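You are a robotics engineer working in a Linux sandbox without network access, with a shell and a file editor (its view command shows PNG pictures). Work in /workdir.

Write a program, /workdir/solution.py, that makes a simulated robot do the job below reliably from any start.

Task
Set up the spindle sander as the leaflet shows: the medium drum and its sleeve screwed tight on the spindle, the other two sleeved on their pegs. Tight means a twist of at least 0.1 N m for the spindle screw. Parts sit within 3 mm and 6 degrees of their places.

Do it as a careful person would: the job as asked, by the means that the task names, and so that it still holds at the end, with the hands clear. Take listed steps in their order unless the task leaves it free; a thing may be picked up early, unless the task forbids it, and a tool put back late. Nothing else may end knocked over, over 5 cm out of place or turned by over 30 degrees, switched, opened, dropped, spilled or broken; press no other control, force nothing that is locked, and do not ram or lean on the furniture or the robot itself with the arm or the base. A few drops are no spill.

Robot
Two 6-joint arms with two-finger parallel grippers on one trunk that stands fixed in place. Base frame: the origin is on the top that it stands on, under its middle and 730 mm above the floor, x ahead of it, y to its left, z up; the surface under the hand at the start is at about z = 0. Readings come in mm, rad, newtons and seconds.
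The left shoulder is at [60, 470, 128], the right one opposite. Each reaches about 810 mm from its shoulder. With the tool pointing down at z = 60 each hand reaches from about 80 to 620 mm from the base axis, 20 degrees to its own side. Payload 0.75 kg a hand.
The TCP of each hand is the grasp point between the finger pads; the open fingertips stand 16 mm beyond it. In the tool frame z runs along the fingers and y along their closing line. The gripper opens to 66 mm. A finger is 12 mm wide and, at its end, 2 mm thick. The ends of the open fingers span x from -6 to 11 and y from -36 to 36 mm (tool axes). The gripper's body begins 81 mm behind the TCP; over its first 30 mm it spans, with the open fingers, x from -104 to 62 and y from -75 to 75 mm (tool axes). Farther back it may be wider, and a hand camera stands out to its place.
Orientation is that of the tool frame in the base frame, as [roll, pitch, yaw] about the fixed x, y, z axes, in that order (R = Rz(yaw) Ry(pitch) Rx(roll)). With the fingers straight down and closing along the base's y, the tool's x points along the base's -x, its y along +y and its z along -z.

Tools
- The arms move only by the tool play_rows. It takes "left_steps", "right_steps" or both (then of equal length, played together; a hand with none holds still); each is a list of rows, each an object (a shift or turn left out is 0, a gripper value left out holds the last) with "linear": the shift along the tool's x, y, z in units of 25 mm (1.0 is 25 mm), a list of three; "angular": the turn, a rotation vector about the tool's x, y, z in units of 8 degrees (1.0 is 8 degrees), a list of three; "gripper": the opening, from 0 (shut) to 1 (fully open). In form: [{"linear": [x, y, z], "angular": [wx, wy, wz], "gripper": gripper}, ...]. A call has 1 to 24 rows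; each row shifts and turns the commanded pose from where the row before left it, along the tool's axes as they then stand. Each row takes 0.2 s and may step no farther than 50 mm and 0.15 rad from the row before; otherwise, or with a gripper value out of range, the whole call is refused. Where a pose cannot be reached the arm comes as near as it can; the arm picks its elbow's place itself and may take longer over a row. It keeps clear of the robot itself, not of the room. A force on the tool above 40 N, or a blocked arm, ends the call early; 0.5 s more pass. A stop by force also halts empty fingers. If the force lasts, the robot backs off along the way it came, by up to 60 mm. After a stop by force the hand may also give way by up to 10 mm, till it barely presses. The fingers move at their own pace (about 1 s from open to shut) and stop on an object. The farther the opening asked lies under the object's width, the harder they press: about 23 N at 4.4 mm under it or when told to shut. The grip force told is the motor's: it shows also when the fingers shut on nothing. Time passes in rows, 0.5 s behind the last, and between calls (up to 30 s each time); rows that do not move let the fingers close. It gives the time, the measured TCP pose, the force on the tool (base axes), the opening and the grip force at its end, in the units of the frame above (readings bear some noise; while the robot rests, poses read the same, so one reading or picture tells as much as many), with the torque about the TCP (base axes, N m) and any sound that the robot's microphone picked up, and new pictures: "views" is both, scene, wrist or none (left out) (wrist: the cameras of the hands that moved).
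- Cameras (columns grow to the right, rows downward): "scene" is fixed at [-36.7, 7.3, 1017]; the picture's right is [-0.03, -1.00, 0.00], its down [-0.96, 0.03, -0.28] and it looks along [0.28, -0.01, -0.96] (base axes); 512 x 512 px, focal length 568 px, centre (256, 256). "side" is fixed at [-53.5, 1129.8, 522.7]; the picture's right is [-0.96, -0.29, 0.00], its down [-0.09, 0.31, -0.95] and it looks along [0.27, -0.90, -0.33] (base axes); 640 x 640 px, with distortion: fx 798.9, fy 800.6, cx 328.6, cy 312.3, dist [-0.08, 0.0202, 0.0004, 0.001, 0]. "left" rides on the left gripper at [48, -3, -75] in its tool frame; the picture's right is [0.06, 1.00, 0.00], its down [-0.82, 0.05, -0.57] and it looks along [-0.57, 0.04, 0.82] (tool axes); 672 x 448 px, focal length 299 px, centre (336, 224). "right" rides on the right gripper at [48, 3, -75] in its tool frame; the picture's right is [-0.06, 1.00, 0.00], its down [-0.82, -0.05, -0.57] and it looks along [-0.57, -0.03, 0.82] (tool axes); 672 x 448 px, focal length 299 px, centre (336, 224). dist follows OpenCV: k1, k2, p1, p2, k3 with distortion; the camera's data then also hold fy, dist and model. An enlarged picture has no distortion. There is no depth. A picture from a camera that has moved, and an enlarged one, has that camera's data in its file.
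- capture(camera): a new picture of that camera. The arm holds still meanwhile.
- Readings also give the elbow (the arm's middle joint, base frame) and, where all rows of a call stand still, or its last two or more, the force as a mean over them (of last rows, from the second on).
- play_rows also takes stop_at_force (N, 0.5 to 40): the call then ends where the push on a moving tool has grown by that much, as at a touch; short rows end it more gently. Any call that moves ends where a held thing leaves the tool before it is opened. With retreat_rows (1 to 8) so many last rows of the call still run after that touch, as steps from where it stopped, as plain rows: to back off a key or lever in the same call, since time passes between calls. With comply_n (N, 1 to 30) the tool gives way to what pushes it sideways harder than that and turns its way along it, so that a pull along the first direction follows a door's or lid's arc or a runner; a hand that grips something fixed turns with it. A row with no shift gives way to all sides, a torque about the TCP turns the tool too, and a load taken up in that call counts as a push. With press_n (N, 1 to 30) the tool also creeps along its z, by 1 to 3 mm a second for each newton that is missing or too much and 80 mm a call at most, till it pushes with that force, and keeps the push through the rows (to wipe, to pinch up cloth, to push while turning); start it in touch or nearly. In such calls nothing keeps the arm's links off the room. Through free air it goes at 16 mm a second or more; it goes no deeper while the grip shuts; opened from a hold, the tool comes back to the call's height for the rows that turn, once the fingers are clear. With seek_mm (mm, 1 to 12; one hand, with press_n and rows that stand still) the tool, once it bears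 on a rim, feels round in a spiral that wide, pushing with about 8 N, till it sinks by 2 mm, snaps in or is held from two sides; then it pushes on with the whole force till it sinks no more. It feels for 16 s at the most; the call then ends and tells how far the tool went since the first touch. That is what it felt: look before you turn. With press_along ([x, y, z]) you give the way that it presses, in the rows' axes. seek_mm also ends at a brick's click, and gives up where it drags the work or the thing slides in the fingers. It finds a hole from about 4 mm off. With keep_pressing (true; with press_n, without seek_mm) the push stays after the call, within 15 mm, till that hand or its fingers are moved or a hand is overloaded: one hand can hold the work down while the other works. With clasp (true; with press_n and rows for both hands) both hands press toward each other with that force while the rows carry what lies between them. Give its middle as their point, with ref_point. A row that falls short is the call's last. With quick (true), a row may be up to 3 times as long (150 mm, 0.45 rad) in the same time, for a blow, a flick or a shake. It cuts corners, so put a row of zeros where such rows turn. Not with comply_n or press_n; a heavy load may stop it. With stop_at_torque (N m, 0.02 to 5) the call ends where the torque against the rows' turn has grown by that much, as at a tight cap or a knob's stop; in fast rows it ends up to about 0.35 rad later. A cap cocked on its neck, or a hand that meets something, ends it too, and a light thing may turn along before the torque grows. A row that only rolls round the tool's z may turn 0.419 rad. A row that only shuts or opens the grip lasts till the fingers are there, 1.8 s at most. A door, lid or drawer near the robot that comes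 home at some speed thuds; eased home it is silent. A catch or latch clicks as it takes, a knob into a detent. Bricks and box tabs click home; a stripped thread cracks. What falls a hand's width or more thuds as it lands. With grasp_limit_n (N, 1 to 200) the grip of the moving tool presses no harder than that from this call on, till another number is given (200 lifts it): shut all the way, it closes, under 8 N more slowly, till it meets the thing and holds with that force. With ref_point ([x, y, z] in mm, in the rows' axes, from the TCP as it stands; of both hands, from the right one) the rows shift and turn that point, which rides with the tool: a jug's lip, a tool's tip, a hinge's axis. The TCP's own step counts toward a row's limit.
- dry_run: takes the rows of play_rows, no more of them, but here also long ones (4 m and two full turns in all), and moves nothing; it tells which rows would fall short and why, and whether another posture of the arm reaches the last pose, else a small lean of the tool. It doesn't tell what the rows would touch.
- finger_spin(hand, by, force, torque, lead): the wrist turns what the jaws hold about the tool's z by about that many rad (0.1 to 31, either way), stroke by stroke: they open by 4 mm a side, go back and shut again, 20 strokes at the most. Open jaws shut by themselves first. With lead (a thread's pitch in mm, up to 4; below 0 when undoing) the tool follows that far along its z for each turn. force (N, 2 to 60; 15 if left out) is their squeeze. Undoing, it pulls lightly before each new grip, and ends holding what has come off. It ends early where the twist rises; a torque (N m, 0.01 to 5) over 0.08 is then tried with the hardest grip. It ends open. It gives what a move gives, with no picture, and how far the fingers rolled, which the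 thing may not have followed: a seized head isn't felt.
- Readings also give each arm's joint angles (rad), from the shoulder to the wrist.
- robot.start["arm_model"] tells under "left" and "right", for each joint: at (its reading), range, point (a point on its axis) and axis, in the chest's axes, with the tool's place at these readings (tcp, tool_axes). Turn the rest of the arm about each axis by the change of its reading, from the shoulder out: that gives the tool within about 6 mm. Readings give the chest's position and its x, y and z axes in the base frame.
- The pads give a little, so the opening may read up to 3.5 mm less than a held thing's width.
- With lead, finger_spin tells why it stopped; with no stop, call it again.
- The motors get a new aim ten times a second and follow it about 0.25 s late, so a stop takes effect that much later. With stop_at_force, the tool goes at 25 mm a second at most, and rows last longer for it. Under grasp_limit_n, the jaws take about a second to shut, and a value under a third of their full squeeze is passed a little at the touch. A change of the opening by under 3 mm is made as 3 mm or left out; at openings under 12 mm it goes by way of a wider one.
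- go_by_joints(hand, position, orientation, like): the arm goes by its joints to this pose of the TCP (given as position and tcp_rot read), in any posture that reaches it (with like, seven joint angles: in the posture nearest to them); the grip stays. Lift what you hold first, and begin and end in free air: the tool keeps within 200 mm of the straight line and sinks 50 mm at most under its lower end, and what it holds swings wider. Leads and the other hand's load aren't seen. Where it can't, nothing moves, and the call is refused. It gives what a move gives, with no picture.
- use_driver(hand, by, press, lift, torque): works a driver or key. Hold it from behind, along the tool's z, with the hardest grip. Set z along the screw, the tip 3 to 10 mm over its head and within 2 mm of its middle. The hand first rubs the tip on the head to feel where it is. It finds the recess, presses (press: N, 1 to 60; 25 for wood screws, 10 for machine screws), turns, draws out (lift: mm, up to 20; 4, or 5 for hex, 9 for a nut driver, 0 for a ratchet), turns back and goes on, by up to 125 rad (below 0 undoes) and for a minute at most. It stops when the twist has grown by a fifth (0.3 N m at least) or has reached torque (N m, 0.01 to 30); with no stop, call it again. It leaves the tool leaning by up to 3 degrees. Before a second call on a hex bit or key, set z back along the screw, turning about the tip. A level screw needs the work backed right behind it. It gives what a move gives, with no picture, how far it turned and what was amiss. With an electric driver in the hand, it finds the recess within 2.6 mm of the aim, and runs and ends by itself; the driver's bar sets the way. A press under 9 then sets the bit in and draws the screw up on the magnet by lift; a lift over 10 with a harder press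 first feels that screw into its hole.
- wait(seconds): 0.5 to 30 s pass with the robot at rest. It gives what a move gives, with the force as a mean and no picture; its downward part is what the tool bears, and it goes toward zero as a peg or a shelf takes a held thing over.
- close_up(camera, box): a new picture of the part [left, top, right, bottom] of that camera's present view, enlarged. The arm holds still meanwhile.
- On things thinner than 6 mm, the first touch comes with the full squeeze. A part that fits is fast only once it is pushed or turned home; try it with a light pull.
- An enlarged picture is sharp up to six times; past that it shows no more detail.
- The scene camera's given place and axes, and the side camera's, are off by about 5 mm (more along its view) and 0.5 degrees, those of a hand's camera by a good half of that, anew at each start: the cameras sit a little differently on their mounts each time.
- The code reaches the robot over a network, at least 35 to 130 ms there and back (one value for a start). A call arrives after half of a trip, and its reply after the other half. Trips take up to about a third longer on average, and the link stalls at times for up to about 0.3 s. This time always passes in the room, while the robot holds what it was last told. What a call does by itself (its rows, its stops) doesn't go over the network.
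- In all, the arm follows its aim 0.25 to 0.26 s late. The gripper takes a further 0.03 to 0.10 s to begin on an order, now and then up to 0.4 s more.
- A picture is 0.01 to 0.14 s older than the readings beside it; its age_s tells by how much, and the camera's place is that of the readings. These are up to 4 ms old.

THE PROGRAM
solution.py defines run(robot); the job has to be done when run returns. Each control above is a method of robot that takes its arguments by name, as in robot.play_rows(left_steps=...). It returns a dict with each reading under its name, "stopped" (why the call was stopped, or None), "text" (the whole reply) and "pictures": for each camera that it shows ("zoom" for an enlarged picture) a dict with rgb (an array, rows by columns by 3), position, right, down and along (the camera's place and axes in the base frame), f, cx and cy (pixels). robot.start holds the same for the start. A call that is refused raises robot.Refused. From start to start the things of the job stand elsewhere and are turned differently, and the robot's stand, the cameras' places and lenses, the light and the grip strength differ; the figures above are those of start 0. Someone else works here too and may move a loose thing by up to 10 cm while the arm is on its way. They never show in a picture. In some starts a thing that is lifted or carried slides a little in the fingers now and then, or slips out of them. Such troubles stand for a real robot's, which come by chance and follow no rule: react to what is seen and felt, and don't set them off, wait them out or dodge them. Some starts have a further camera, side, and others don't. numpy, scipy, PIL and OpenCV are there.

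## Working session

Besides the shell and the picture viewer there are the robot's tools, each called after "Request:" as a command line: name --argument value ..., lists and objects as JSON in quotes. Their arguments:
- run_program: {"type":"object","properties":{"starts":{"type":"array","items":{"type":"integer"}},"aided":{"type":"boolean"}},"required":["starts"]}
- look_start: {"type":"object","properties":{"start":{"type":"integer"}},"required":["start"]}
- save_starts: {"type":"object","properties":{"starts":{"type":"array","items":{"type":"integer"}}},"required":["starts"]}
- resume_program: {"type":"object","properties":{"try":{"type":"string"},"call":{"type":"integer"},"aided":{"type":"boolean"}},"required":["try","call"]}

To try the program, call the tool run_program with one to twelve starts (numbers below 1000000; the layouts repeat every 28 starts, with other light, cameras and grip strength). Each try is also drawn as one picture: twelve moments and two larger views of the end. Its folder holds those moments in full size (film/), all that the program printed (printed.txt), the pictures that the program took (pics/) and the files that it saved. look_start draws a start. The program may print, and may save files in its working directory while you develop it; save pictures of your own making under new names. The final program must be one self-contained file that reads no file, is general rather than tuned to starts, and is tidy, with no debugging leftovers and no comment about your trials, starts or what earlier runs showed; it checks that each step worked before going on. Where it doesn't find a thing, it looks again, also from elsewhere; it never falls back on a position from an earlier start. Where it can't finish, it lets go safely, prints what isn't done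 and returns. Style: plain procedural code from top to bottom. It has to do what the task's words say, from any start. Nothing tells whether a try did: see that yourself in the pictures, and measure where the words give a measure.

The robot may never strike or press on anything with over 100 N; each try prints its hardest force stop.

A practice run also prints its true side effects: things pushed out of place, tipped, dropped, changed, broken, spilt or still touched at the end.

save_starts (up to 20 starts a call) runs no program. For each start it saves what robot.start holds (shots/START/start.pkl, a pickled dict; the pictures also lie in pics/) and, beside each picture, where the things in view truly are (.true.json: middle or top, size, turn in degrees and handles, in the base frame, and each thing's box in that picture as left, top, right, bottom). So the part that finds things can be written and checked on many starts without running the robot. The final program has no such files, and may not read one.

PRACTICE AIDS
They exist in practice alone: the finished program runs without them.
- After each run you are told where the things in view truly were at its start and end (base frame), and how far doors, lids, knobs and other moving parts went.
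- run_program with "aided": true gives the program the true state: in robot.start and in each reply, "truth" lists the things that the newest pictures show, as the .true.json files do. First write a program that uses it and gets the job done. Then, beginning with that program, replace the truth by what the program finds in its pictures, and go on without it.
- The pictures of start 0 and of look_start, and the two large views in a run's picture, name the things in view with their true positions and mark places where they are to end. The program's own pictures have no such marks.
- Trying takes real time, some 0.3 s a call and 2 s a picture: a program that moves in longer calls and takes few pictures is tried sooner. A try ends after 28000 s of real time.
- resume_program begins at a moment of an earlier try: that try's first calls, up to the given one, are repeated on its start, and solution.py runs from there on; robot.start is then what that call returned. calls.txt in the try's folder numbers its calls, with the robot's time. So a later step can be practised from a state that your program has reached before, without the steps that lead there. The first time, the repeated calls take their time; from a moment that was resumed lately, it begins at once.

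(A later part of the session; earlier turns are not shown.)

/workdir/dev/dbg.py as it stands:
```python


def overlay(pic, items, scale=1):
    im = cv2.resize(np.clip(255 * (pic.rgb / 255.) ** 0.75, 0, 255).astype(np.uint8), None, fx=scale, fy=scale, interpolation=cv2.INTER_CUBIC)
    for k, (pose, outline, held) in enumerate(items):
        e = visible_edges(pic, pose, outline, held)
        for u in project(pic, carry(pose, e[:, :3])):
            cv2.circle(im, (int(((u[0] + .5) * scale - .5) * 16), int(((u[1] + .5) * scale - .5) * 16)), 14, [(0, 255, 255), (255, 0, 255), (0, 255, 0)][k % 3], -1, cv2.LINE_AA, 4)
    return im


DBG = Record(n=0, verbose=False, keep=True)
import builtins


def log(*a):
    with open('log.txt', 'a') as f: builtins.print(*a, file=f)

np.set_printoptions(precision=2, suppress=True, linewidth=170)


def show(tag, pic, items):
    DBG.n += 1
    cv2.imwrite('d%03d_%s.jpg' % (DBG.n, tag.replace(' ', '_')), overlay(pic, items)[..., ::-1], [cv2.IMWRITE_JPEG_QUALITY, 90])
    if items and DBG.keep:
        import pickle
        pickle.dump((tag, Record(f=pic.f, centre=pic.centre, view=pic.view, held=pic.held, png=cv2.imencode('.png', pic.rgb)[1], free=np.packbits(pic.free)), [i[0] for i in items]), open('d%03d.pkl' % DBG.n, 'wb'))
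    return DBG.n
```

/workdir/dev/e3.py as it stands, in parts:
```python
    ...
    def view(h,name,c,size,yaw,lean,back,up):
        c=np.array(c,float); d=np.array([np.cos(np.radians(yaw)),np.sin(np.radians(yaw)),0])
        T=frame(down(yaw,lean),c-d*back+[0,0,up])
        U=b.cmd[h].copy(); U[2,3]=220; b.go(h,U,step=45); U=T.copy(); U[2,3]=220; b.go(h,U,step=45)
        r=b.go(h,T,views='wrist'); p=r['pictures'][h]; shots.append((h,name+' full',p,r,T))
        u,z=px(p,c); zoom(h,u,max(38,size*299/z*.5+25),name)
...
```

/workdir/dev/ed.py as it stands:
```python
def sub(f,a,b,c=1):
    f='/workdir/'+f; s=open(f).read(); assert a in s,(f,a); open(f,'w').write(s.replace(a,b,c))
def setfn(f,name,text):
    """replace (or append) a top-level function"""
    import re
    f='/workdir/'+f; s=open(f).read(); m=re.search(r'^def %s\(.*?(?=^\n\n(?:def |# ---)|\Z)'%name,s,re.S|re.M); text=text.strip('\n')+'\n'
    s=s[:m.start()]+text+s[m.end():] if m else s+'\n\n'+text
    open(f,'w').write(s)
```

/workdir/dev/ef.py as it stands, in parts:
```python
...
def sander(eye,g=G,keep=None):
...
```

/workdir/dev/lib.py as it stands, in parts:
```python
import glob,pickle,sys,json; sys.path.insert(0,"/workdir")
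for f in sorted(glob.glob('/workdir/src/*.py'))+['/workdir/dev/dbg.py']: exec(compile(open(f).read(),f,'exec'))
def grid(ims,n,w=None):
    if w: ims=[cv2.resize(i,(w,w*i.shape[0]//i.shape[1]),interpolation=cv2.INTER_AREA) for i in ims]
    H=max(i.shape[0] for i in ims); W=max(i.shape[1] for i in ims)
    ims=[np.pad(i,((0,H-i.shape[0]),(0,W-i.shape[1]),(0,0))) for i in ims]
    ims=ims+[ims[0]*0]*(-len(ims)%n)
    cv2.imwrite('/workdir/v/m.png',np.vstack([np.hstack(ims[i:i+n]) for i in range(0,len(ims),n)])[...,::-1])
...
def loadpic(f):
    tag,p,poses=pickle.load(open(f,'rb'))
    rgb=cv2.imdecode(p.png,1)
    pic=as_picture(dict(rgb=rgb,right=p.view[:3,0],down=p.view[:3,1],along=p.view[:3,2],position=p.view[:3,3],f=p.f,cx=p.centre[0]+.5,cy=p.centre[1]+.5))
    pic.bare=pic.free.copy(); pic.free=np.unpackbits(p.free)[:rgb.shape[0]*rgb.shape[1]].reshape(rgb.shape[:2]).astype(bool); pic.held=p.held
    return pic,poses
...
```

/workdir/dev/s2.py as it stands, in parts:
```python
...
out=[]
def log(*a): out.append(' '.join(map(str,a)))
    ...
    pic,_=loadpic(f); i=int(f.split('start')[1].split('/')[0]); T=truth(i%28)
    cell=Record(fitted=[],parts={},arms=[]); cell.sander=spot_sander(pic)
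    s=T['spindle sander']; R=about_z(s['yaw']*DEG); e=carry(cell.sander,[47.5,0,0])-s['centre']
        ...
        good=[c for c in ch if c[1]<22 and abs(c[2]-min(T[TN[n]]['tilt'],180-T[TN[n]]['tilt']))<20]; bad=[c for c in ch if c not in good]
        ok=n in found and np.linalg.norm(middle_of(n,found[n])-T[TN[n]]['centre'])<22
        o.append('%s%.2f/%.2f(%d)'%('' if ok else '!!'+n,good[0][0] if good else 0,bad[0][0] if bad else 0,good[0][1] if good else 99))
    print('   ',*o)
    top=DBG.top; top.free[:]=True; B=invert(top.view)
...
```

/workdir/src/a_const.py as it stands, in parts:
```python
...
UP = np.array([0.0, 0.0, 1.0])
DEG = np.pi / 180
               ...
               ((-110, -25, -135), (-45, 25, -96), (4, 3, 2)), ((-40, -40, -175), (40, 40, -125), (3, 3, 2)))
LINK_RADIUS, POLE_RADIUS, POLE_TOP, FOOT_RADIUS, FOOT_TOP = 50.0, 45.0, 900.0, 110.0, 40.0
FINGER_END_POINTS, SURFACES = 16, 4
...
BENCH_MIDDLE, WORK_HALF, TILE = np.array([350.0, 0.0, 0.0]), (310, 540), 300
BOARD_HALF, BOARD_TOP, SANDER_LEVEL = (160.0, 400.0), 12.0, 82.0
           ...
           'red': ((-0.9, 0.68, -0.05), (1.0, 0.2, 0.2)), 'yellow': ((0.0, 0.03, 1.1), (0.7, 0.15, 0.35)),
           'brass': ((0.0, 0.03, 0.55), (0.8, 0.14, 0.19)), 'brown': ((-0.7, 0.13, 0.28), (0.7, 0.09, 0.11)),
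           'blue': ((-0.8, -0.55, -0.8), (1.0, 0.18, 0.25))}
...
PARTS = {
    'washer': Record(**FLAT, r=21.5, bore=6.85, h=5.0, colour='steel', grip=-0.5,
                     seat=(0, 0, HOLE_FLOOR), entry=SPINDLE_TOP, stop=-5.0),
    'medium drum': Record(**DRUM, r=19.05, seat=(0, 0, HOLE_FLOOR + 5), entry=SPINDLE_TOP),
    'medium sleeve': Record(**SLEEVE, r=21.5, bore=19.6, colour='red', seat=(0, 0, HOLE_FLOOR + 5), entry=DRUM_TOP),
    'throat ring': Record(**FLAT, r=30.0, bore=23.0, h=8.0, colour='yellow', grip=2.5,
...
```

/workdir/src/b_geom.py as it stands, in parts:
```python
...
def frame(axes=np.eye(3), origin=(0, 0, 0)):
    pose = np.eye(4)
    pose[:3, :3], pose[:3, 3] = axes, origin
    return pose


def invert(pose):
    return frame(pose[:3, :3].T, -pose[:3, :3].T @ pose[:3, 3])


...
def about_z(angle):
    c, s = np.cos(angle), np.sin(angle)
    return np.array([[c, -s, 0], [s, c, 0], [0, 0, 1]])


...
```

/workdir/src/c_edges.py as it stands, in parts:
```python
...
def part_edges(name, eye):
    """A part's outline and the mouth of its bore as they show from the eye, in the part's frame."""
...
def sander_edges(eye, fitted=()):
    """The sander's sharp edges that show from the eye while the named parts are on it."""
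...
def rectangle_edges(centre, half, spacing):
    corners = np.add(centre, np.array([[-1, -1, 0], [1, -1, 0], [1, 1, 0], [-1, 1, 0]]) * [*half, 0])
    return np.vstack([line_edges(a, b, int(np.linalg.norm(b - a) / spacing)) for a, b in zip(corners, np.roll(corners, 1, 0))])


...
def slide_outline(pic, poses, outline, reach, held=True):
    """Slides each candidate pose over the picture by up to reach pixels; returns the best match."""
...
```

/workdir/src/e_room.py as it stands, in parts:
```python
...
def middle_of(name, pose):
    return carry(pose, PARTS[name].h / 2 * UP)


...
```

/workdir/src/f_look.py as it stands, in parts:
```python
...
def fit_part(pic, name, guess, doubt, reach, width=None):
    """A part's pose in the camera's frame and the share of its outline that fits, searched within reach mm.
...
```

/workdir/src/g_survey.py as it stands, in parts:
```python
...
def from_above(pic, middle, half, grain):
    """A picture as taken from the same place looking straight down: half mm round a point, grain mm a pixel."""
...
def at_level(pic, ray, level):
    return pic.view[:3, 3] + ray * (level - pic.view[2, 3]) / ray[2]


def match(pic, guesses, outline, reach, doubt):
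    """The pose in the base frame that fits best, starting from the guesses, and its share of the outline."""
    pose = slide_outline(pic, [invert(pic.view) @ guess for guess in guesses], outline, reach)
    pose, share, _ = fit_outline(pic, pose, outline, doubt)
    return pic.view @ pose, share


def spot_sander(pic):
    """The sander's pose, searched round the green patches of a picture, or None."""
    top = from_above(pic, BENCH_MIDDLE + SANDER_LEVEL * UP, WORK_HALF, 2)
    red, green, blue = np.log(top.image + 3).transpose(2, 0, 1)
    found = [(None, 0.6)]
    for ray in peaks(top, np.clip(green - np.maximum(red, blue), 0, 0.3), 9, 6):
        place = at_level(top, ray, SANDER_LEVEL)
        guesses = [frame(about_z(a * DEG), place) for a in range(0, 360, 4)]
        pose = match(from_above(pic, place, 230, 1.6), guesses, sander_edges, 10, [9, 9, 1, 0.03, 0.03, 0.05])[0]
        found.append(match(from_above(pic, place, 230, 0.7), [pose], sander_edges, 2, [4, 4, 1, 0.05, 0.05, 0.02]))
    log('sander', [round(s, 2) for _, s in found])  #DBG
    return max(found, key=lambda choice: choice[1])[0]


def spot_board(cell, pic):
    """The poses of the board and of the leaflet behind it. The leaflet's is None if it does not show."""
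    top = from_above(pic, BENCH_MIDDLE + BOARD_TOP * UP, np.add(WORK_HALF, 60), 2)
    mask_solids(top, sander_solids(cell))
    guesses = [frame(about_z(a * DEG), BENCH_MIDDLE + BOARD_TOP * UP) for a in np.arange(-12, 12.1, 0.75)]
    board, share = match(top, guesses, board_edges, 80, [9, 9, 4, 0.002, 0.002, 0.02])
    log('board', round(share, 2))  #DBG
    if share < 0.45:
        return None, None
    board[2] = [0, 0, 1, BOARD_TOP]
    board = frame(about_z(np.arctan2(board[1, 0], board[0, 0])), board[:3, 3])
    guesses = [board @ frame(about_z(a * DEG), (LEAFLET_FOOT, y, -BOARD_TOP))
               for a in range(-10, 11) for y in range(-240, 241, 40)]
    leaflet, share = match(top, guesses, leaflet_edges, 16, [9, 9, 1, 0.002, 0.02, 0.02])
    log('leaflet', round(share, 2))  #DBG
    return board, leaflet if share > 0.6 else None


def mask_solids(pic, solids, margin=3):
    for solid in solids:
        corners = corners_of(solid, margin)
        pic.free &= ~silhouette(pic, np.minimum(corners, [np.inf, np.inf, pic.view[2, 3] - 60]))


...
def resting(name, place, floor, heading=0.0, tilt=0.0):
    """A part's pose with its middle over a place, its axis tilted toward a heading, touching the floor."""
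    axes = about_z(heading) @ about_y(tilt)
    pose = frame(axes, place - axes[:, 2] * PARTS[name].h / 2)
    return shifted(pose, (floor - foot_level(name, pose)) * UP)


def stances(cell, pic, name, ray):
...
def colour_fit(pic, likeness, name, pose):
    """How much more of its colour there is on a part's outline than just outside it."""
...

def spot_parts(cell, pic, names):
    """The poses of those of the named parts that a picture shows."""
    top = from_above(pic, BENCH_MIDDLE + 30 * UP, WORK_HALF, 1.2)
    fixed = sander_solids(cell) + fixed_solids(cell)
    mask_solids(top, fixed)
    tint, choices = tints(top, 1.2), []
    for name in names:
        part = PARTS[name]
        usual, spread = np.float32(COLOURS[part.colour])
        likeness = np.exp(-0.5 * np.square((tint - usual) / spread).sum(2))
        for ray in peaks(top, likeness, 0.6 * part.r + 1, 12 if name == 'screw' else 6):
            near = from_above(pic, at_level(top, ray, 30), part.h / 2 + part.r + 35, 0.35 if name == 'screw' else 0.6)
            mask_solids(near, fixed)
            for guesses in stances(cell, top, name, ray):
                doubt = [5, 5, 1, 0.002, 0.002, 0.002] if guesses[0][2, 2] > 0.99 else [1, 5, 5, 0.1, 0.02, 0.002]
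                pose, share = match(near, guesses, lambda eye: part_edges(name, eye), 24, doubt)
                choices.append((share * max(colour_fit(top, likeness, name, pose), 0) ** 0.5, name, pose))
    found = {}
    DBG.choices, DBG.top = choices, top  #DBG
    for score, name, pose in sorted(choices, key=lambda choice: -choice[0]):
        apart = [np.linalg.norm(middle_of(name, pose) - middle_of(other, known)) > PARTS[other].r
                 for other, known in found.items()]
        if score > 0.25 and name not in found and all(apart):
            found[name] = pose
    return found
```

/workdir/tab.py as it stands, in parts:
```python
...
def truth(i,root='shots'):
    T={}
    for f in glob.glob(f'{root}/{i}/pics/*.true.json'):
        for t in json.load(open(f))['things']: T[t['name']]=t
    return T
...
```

View /workdir/v/m.png

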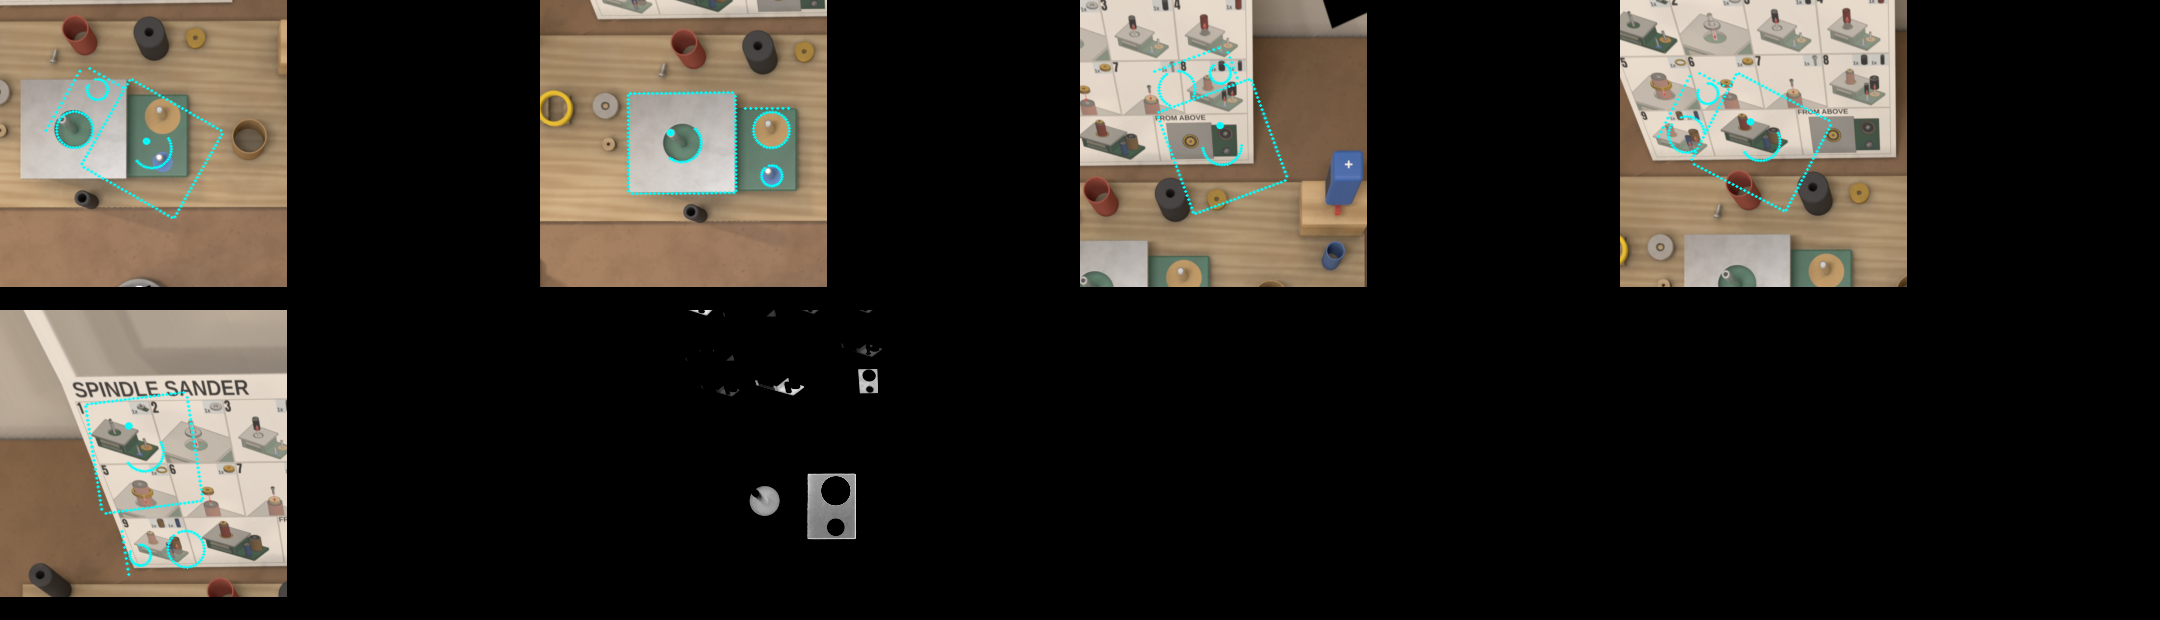

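```bash
cd /workdir && python3 - <<'E'
exec(open('/workdir/dev/ed.py').read())
sub('src/g_survey.py',"[9, 9, 1, 0.03, 0.03, 0.05]","[9, 9, 12, 0.04, 0.04, 0.05]")
sub('src/g_survey.py',"[4, 4, 1, 0.05, 0.05, 0.02]","[4, 4, 10, 0.04, 0.04, 0.02]")
sub('src/g_survey.py',"[9, 9, 4, 0.002, 0.002, 0.02]","[9, 9, 9, 0.006, 0.006, 0.02]")
sub('src/g_survey.py',"""name, pose))
    found = {}""","""name, pose))
                DBG.more[id(pose)] = share, colour_fit(top, likeness, name, pose)  #DBG
    found = {}""")
sub('dev/dbg.py',"keep=True","keep=True, more={}")
sub('dev/s2.py',"cell.sander=spot_sander(pic)","cell.sander=spot_sander(pic); dz=82-cell.sander[2,3]; pic.view[2,3]+=dz; cell.sander[2,3]=82; out.append('dz%d'%dz)")
sub('dev/s2.py',"    print('   ',*o)","    print('   ',*o,[np.round(DBG.more[id(c[2])],2) for c in sorted(DBG.choices,key=lambda c:-c[0]) if c[1]=='screw'][:2])")
E
python3 dev/s2.py 'runs/017*/bench.pkl'
```

```text
30 2 sander [0.6, 0.32, 0.34, 0.92, 0.35, 0.36] [6. 2. 1.] tilt [-3.7  0.3] 3 dz2 board 0.95 leaflet 0.99 [6. 2. 0.] 3 3
    0.59/0.22(9) 0.66/0.24(9) 0.57/0.13(13) 0.82/0.01(9) 0.60/0.09(6) 0.33/0.30(7) 0.67/0.23(8) 0.63/0.22(10) 0.67/0.17(8) 0.75/0.16(5) [array([0.64, 0.25]), array([0.71, 0.18])]
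33 5 sander [0.6, 0.94, 0.23, 0.18, 0.26, 0.24] [-2. -8.  0.] tilt [-0.2  0.5] 0 dz8 board 0.9 leaflet 0.74 [ -4. -11.   0.] 3 4
    0.61/0.22(8) 0.66/0.27(8) 0.91/0.38(8) 0.80/0.03(8) 0.65/0.06(11) 0.32/0.18(11) 0.67/0.24(9) 0.63/0.23(11) 0.67/0.05(11) 0.65/0.13(11) [array([0.57, 0.33]), array([0.65, 0.08])]
35 7 sander [0.6, 0.18, 0.91, 0.26, 0.25, 0.27] [-10.  -6.   0.] tilt [1.  0.6] 0 dz11 board 0.9 leaflet 0.89 [-13.  -9.   0.] 3 3
    0.56/0.22(12) 0.58/0.28(12) 0.71/0.23(11) 0.80/0.01(12) 0.62/0.06(13) 0.44/0.18(13) 0.67/0.22(12) 0.54/0.23(13) 0.64/0.08(13) 0.69/0.24(13) [array([0.65, 0.46]), array([0.34, 0.29])]
37 9 sander [0.6, 0.27, 0.78, 0.21, 0.26, 0.27, 0.35] [-2.  7. -0.] tilt [ 0.8 -0.2] 0 dz14 board 0.88 leaflet 0.79  3 3
    0.50/0.24(8) 0.68/0.31(10) 0.87/0.36(6) 0.84/0.03(9) 0.44/0.07(6) 0.36/0.13(8) 0.71/0.26(6) 0.69/0.31(7) 0.68/0.23(5) 0.69/0.19(5) [array([0.53, 0.46]), array([0.32, 0.18])]
38 10 sander [0.6, 0.26, 0.26, 0.47, 0.98, 0.27, 0.21] [-0.  4.  1.] tilt [-2.8 -0.4] 2 dz8 board 0.95 leaflet 0.9 [-0.  3.  0.] 3 3
    0.52/0.23(6) 0.70/0.27(4) 0.80/0.28(8) 0.82/0.05(7) 0.57/0.36(3) 0.31/0.27(7) 0.77/0.21(6) 0.69/0.21(5) 0.74/0.12(3) 0.84/0.23(3) [array([0.49, 0.4 ]), array([0.7 , 0.14])]
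42 14 sander [0.6, 0.29, 0.28, 0.84, 0.34, 0.27, 0.33] [-1. -0. -0.] tilt [ 0.  -0.4] 0 dz9 board 0.88 leaflet 0.86 [-2.  0.  0.] 3 2
    0.51/0.25(1) 0.67/0.29(0) 0.84/0.28(2) 0.82/0.05(1) 0.66/0.44(2) 0.50/0.20(1) 0.79/0.25(2) 0.68/0.25(2) 0.69/0.15(2) 0.84/0.21(2) [array([0.77, 0.42]), array([0.42, 0.23])]
45 17 sander [0.6, 0.26, 0.91, 0.29, 0.36, 0.38, 0.34] [-7. -3.  0.] tilt [0.3 0.4] 0 dz15 board 0.91 leaflet 0.76 [-10.  -5.   0.] 3 3
    0.55/0.28(6) 0.66/0.28(4) 0.88/0.40(7) 0.80/0.03(4) 0.55/0.37(9) 0.29/0.18(5) 0.63/0.27(9) 0.63/0.27(9) 0.58/0.23(10) 0.69/0.24(10) [array([0.45, 0.43]), array([0.49, 0.14])]
48 20 sander [0.6, 0.32, 0.95, 0.32, 0.32] [-3. 15. -0.] tilt [-0.3 -0.6] 0 dz11 board 0.88 leaflet 0.71 [-7. 15.  0.] 2 3
    0.50/0.18(17) !!medium drum0.00/0.59(99) 0.86/0.33(18) 0.85/0.00(18) 0.29/0.07(15) 0.42/0.24(17) 0.67/0.25(14) 0.54/0.23(13) 0.75/0.22(14) 0.63/0.15(14) [array([0.61, 0.48]), array([0.5 , 0.22])]
50 22 sander [0.6, 0.92, 0.18, 0.2, 0.26, 0.27, 0.26] [-3. -7. -0.] tilt [ 0.  -0.1] 0 dz-1 board 0.91 leaflet 0.75 [-5. -6.  0.] 3 3
    0.48/0.12(6) 0.78/0.22(7) 0.88/0.27(5) 0.79/0.00(6) !!clamp disc0.00/0.01(99) 0.31/0.16(6) !!large drum0.15/0.23(16) !!small drum0.00/0.21(99) 0.58/0.19(10) !!small sleeve0.00/0.06(99) [array([0.5 , 0.39]), array([0.36, 0.21])]
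53 25 sander [0.6, 0.17, 0.92, 0.33, 0.26, 0.25, 0.27] [ 5.  1. -0.] tilt [-0.1  0.4] 0 dz12 board 0.93 leaflet 0.85 [7. 0. 0.] 3 3
    0.45/0.27(7) 0.61/0.27(9) 0.64/0.21(9) 0.56/0.02(8) 0.61/0.06(4) 0.44/0.20(7) 0.70/0.27(6) 0.54/0.21(6) 0.40/0.18(5) 0.65/0.15(7) [array([0.62, 0.51]), array([0.54, 0.14])]
```

View /workdir/v/m.png

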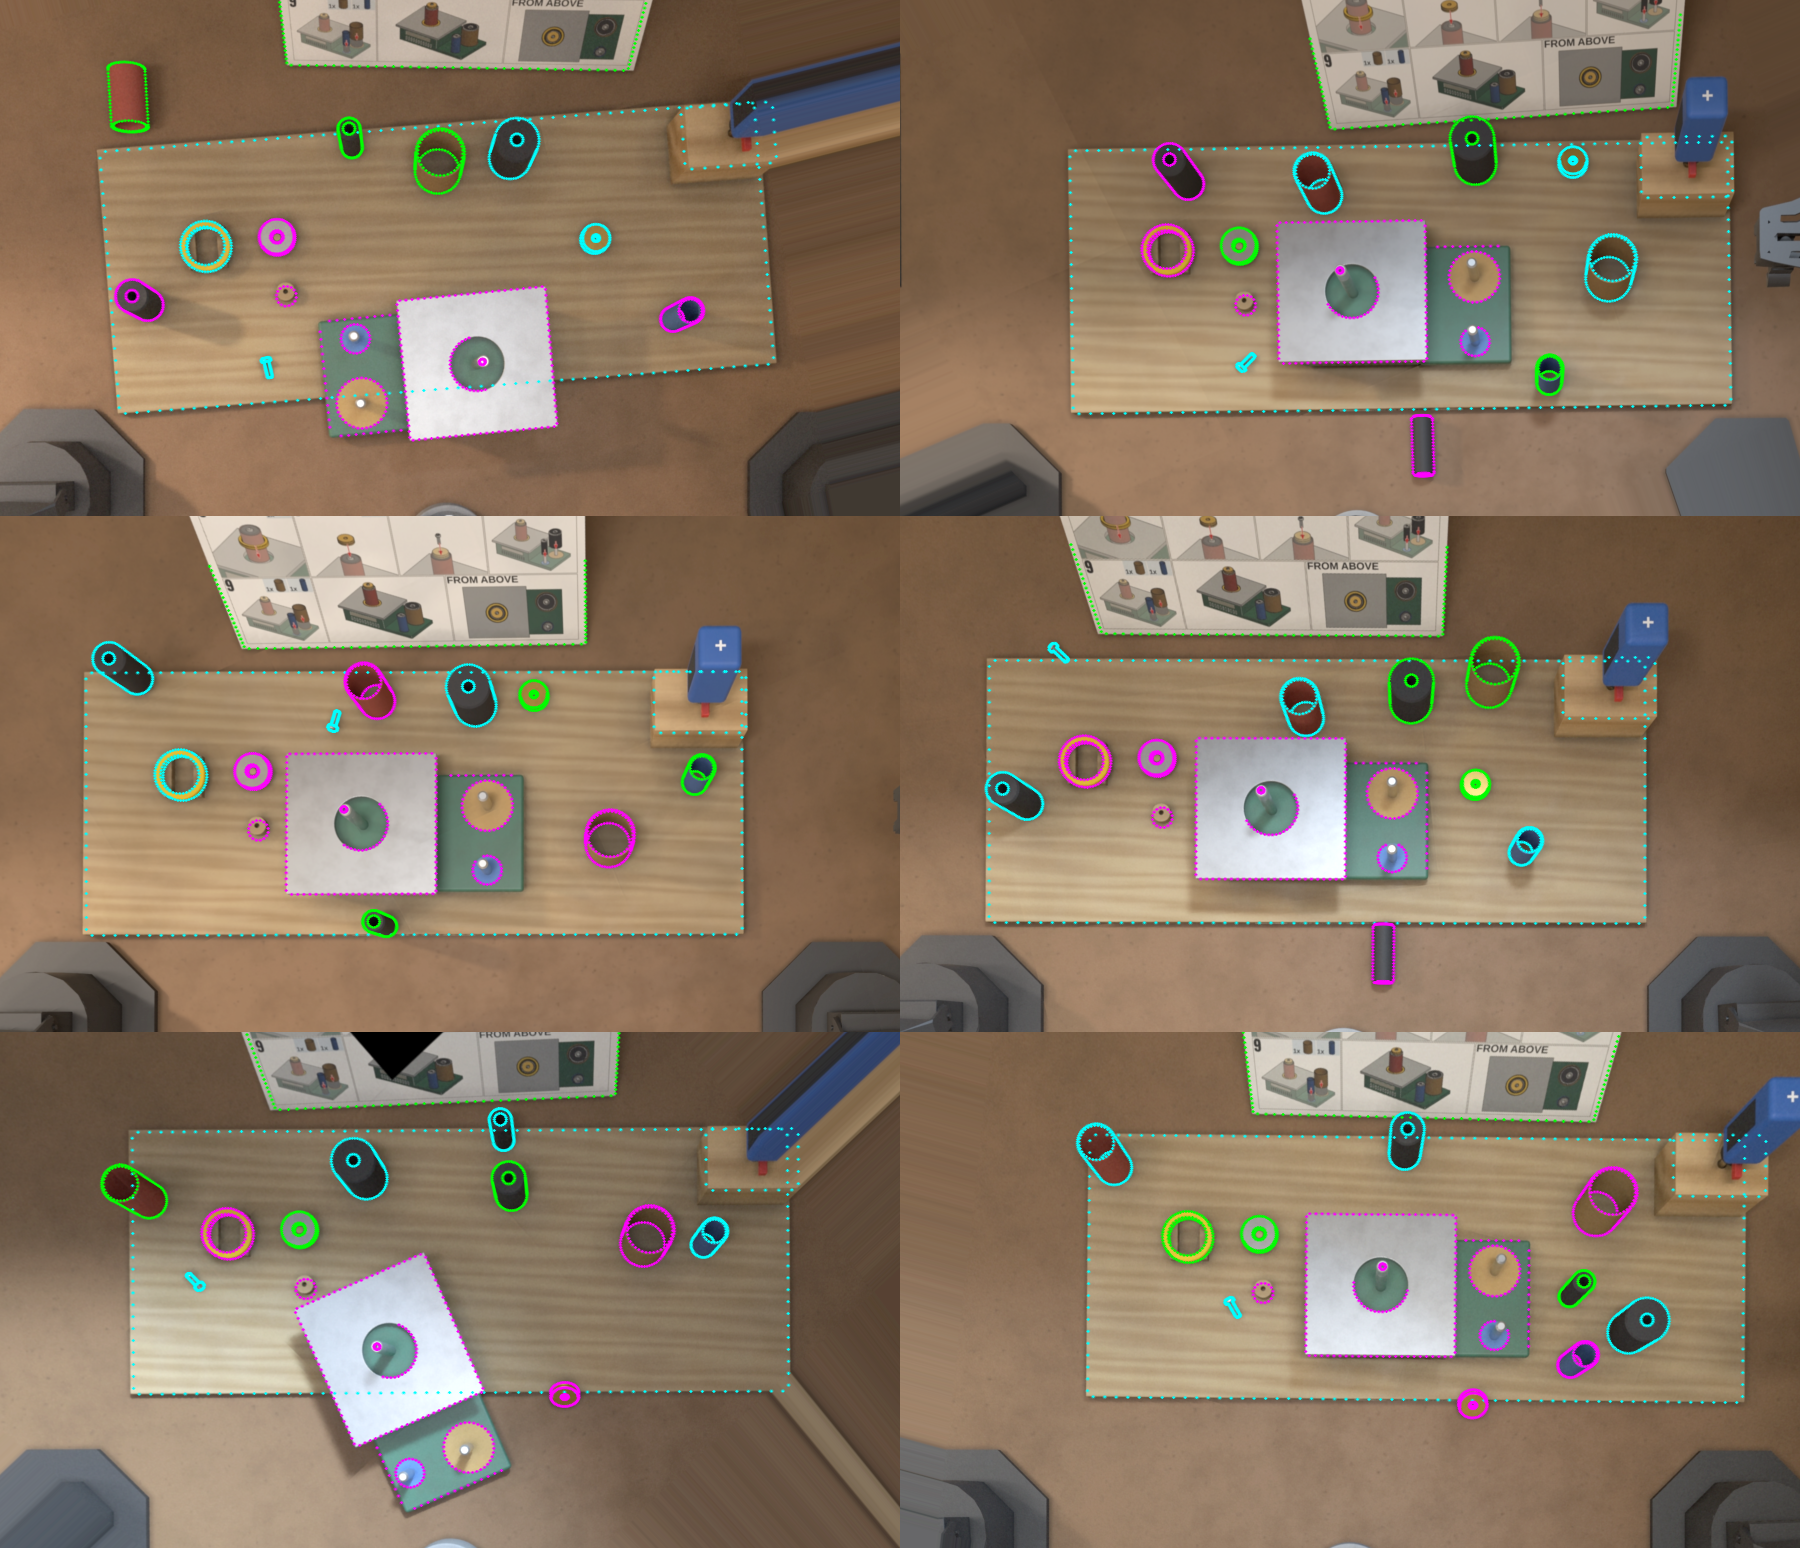

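```bash
cd /workdir && python3 - <<'E'
exec(open('/workdir/dev/ed.py').read())
sub('src/g_survey.py',"pic.view[2, 3] - 60]","min(pic.view[2, 3] - 20, 280)]")
setfn('src/g_survey.py','spot_sander','''
def spot_sander(cell, pic):
    """The sander's pose, searched all over a picture, or None."""
    def outline(eye):
        return sander_edges(eye, cell.fitted)

    top, square = from_above(pic, BENCH_MIDDLE + SANDER_LEVEL * UP, WORK_HALF, 4), rectangle_edges(0, [82.5, 82.5], 8)
    found = [(None, 0.55)]
    for x, y in np.ndindex(2, 5):
        guesses = [invert(top.view) @ frame(about_z(a * DEG), (230 + 200 * x, 200 * y - 400, SANDER_LEVEL))
                   for a in range(0, 90, 5)]
        place = (top.view @ slide_outline(top, guesses, lambda eye: square, 28))[:3, 3]
        guesses = [frame(about_z(a * DEG), place) for a in range(0, 360, 4)]
        found.append(match(from_above(pic, place, 230, 1.6), guesses, outline, 8, [9, 9, 12, 0.04, 0.04, 0.05]))
    pose = max(found, key=lambda choice: choice[1])[0]
    log('sander', np.sort([s for _, s in found])[::-1][:3])  #DBG
    if pose is None:
        return None
    pose = match(from_above(pic, pose[:3, 3], 230, 0.7), [pose], outline, 2, [4, 4, 10, 0.04, 0.04, 0.02])[0]
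    return frame(pose[:3, :3], at_level(pic, pose[:3, 3] - pic.view[:3, 3], SANDER_LEVEL))
''')
sub('src/g_survey.py',"""    board[2] = [0, 0, 1, BOARD_TOP]
    board = frame(about_z(np.arctan2(board[1, 0], board[0, 0])), board[:3, 3])
""","""    board = frame(about_z(np.arctan2(board[1, 0], board[0, 0])), at_level(pic, board[:3, 3] - pic.view[:3, 3], BOARD_TOP))
""")
sub('src/g_survey.py',"[9, 9, 1, 0.002, 0.02, 0.02]","[9, 9, 4, 0.006, 0.02, 0.02]")
sub('src/g_survey.py',"leaflet if share > 0.6","leaflet if share > 0.5")
sub('src/g_survey.py','''def spot_parts(cell, pic, names):
    """The poses of those of the named parts that a picture shows."""''','''def spot_parts(cell, pic, names, least=0.18):
    """The poses of those of the named parts that a picture shows with at least that score."""''')
sub('src/g_survey.py',"score > 0.25 and","score > least and")
sub('src/g_survey.py',"""                choices.append((share * max(colour_fit(top, likeness, name, pose), 0) ** 0.5, name, pose))
""","""                misses = sum(np.linalg.norm(middle_of(name, pose) - place) < 20 for place in cell.misses[name])
                choices.append((0.7 ** misses * share * max(colour_fit(top, likeness, name, pose), 0) ** 0.5, name, pose))
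""")
sub('src/a_const.py',"((0.0, 0.03, 0.55), (0.8, 0.14, 0.19))","((0.1, 0.0, 0.52), (0.8, 0.16, 0.2))")
sub('src/a_const.py',"LINK_RADIUS, POLE_RADIUS, POLE_TOP, FOOT_RADIUS, FOOT_TOP = 50.0, 45.0,","LINK_RADIUS, POLE_RADIUS, POLE_TOP, FOOT_RADIUS, FOOT_TOP = 50.0, 45.0,")
sub('dev/s2.py',"cell.sander=spot_sander(pic); dz=82-cell.sander[2,3]; pic.view[2,3]+=dz; cell.sander[2,3]=82; out.append('dz%d'%dz)","cell.misses={n:[] for n in PARTS}; cell.sander=spot_sander(cell,pic)")
sub('dev/s2.py',"[np.round(DBG.more[id(c[2])],2) for c in sorted(DBG.choices,key=lambda c:-c[0]) if c[1]=='screw'][:2])","*[np.r_[np.round(DBG.more[id(c[2])],2),c[2][:2,3].round()] for c in sorted(DBG.choices,key=lambda c:-c[0]) if c[1]=='screw'][:2])")
sub('dev/s2.py',"c[1]<22","c[1]<28");sub('dev/s2.py',"['centre'])<22","['centre'])<28")
E
python3 dev/s2.py 'runs/017*/bench.pkl' | sed 's/  */ /g'
```

```text
30 2 sander [0.93 0.89 0.84] [5. 2. 1.] tilt [-3.8 0.3] 3 board 0.94 leaflet 1.0 [7. 2. 0.] 2 2
 0.52/0.26(8) 0.65/0.27(8) 0.57/0.12(12) 0.80/0.02(9) 0.60/0.10(6) 0.34/0.14(7) 0.68/0.24(7) 0.62/0.23(9) 0.69/0.17(7) 0.75/0.18(4) [ 0.63 0.28 208. 217. ] [ 0.28 0.27 49. 28. ]
33 5 sander [1. 0.55 0.46] [ -5. -10. 0.] tilt [-0.2 0.5] 0 board 0.9 leaflet 0.97 [ -5. -11. 0.] 3 3
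 0.59/0.24(12) 0.65/0.26(12) 0.89/0.13(11) 0.60/0.03(13) 0.58/0.06(10) 0.20/0.14(16) 0.68/0.26(10) 0.64/0.26(12) 0.79/0.06(11) 0.68/0.19(11) [ 0.45 0.2 231. 114. ] [ 0.33 0.19 383. -492. ]
35 7 sander [1. 1. 0.55] [-12. -9. 1.] tilt [1.1 0.7] 0 board 0.9 leaflet 1.0 [-14. -9. 0.] 3 3
 0.58/0.21(17) 0.69/0.31(17) 0.87/0.22(16) 0.54/0.01(17) 0.61/0.07(16) 0.39/0.18(18) 0.74/0.20(16) 0.60/0.20(15) 0.73/0.07(15) 0.81/0.23(15) [ 0.58 0.44 426. 136. ] [ 0.34 0.3 320. -540. ]
37 9 sander [1. 1. 0.55] [-6. 5. -0.] tilt [ 0.8 -0.3] 0 board 0.88 leaflet 1.0 3 2
 0.53/0.26(7) 0.67/0.36(6) 0.86/0.23(8) 0.58/0.03(7) 0.39/0.09(9) 0.28/0.14(9) 0.72/0.29(9) 0.57/0.35(7) 0.69/0.20(10) 0.74/0.21(9) [ 0.43 0.43 491. 344. ] [ 0.32 0.19 329. 403. ]
38 10 sander [0.97 0.55 0.47] [-1. 2. 1.] tilt [-2.7 -0.4] 2 board 0.95 leaflet 1.0 [-0. 3. 0.] 2 2
 0.51/0.20(4) 0.72/0.23(3) 0.87/0.24(5) 0.79/0.03(4) 0.53/0.32(3) 0.28/0.16(3) 0.77/0.21(4) 0.71/0.23(4) 0.75/0.07(3) 0.82/0.25(3) [ 0.45 0.4 352. 299. ] [ 0.32 0.25 543. -49. ]
42 14 sander [0.98 0.98 0.55] [-3. -0. -0.] tilt [ 0. -0.4] 0 board 0.88 leaflet 0.97 [-4. 1. 0.] 3 2
 0.53/0.23(4) 0.66/0.27(3) 0.84/0.25(3) 0.70/0.07(3) 0.52/0.42(4) 0.54/0.19(3) 0.78/0.26(3) 0.68/0.27(4) 0.72/0.16(4) 0.83/0.21(3) [ 0.83 0.42 319. 135. ] [ 0.39 0.23 345. -283. ]
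45 17 sander [1. 1. 0.55] [-12. -6. 0.] tilt [0.4 0.4] 0 board 0.9 leaflet 1.0 [-12. -6. 0.] 3 2
 0.58/0.27(13) 0.66/0.30(10) 0.87/0.39(14) 0.54/0.02(12) 0.42/0.35(13) 0.40/0.15(14) 0.66/0.26(14) 0.71/0.27(12) 0.69/0.22(14) 0.78/0.29(15) [ 0.62 0.42 467. 259. ] [ 0.43 0.12 300. -510. ]
48 20 sander [0.95 0.55 0.53] [-7. 14. -0.] tilt [-0.2 -0.6] 0 board 0.88 leaflet 1.0 [-8. 15. 0.] 2 2
 0.49/0.17(16) 0.72/0.29(21) 0.89/0.33(16) 0.78/0.00(16) 0.30/0.08(16) 0.35/0.22(17) 0.66/0.23(15) 0.53/0.23(16) 0.79/0.21(16) 0.69/0.16(16) [ 0.53 0.45 481. 202. ] [ 0.42 0.27 98. -357. ]
50 22 sander [1. 0.55 0.54] [-2. -7. -0.] tilt [ 0. -0.1] 0 board 0.91 leaflet 0.99 [-2. -7. 0.] 3 2
 0.47/0.11(6) 0.77/0.29(7) 0.88/0.28(5) 0.78/0.04(5) 0.63/0.55(8) 0.32/0.17(6) 0.72/0.22(10) 0.65/0.18(7) 0.71/0.27(10) 0.83/0.20(9) [ 0.51 0.4 242. 179. ] [ 0.38 0.2 435. 525. ]
53 25 sander [0.98 0.97 0.83] [ 9. 2. -0.] tilt [-0.1 0.4] 0 board 0.96 leaflet 1.0 [8. 0. 0.] 3 3
 0.51/0.30(9) 0.62/0.23(10) 0.71/0.17(9) 0.47/0.02(9) 0.50/0.07(7) 0.41/0.14(8) 0.73/0.21(7) 0.56/0.23(7) 0.56/0.16(6) 0.77/0.14(5) [ 0.59 0.48 530. -72. ] [ 0.3 0.21 389. 390. ]
```

```bash
cd /workdir && cat > dev/s4.py <<'E'
exec(open('/workdir/dev/lib.py').read())
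pic0,_=loadpic('runs/016_start0/d013.pkl')
from tab import truth
T=truth(0); b=T['spindle sander board']; s=T['spindle sander']; R=about_z(s['yaw']*DEG)
cell=Record(fitted=[],parts={},arms=[],misses={n:[] for n in PARTS},leaflet=None,board=frame(about_z((b['yaw']+90)*DEG),b['centre']),sander=frame(R,np.array(s['centre'])-R@[47.5,0,0]))
ims=[]
for n in (13,14):
    pic,_=loadpic('runs/016_start0/d%03d.pkl'%n)
    f=spot_parts(cell,pic,['screw']); print([(round(c[0],2),np.round(DBG.more[id(c[2])],2)) for c in DBG.choices]); p=f['screw']; print(middle_of('screw',p),p[:3,2])
    q,sh=fit_part(pic,'screw',invert(pic.view)@p,[4,4,4,.12,.02,.001],4); print(sh,middle_of('screw',pic.view@q),(pic.view@q)[:3,2])
    ims+=[overlay(pic,[(x,lambda e:part_edges('screw',e),True)],4)[500:1250,950:1800] for x in (invert(pic.view)@p,q)]
grid(ims,2)
E
python3 dev/s4.py
```

```text
[(np.float64(0.39), array([0.64, 0.38]))]
[268.07 267.42  16.17] [-0.32 -0.93  0.14]
0.7971428571428572 [267.82 267.36  15.76] [-0.33 -0.93  0.14]
[(np.float64(0.39), array([0.63, 0.38]))]
[267.54 267.78  16.29] [-0.33 -0.93  0.14]
0.7864788732394367 [267.18 267.69  15.78] [-0.33 -0.93  0.14]
```

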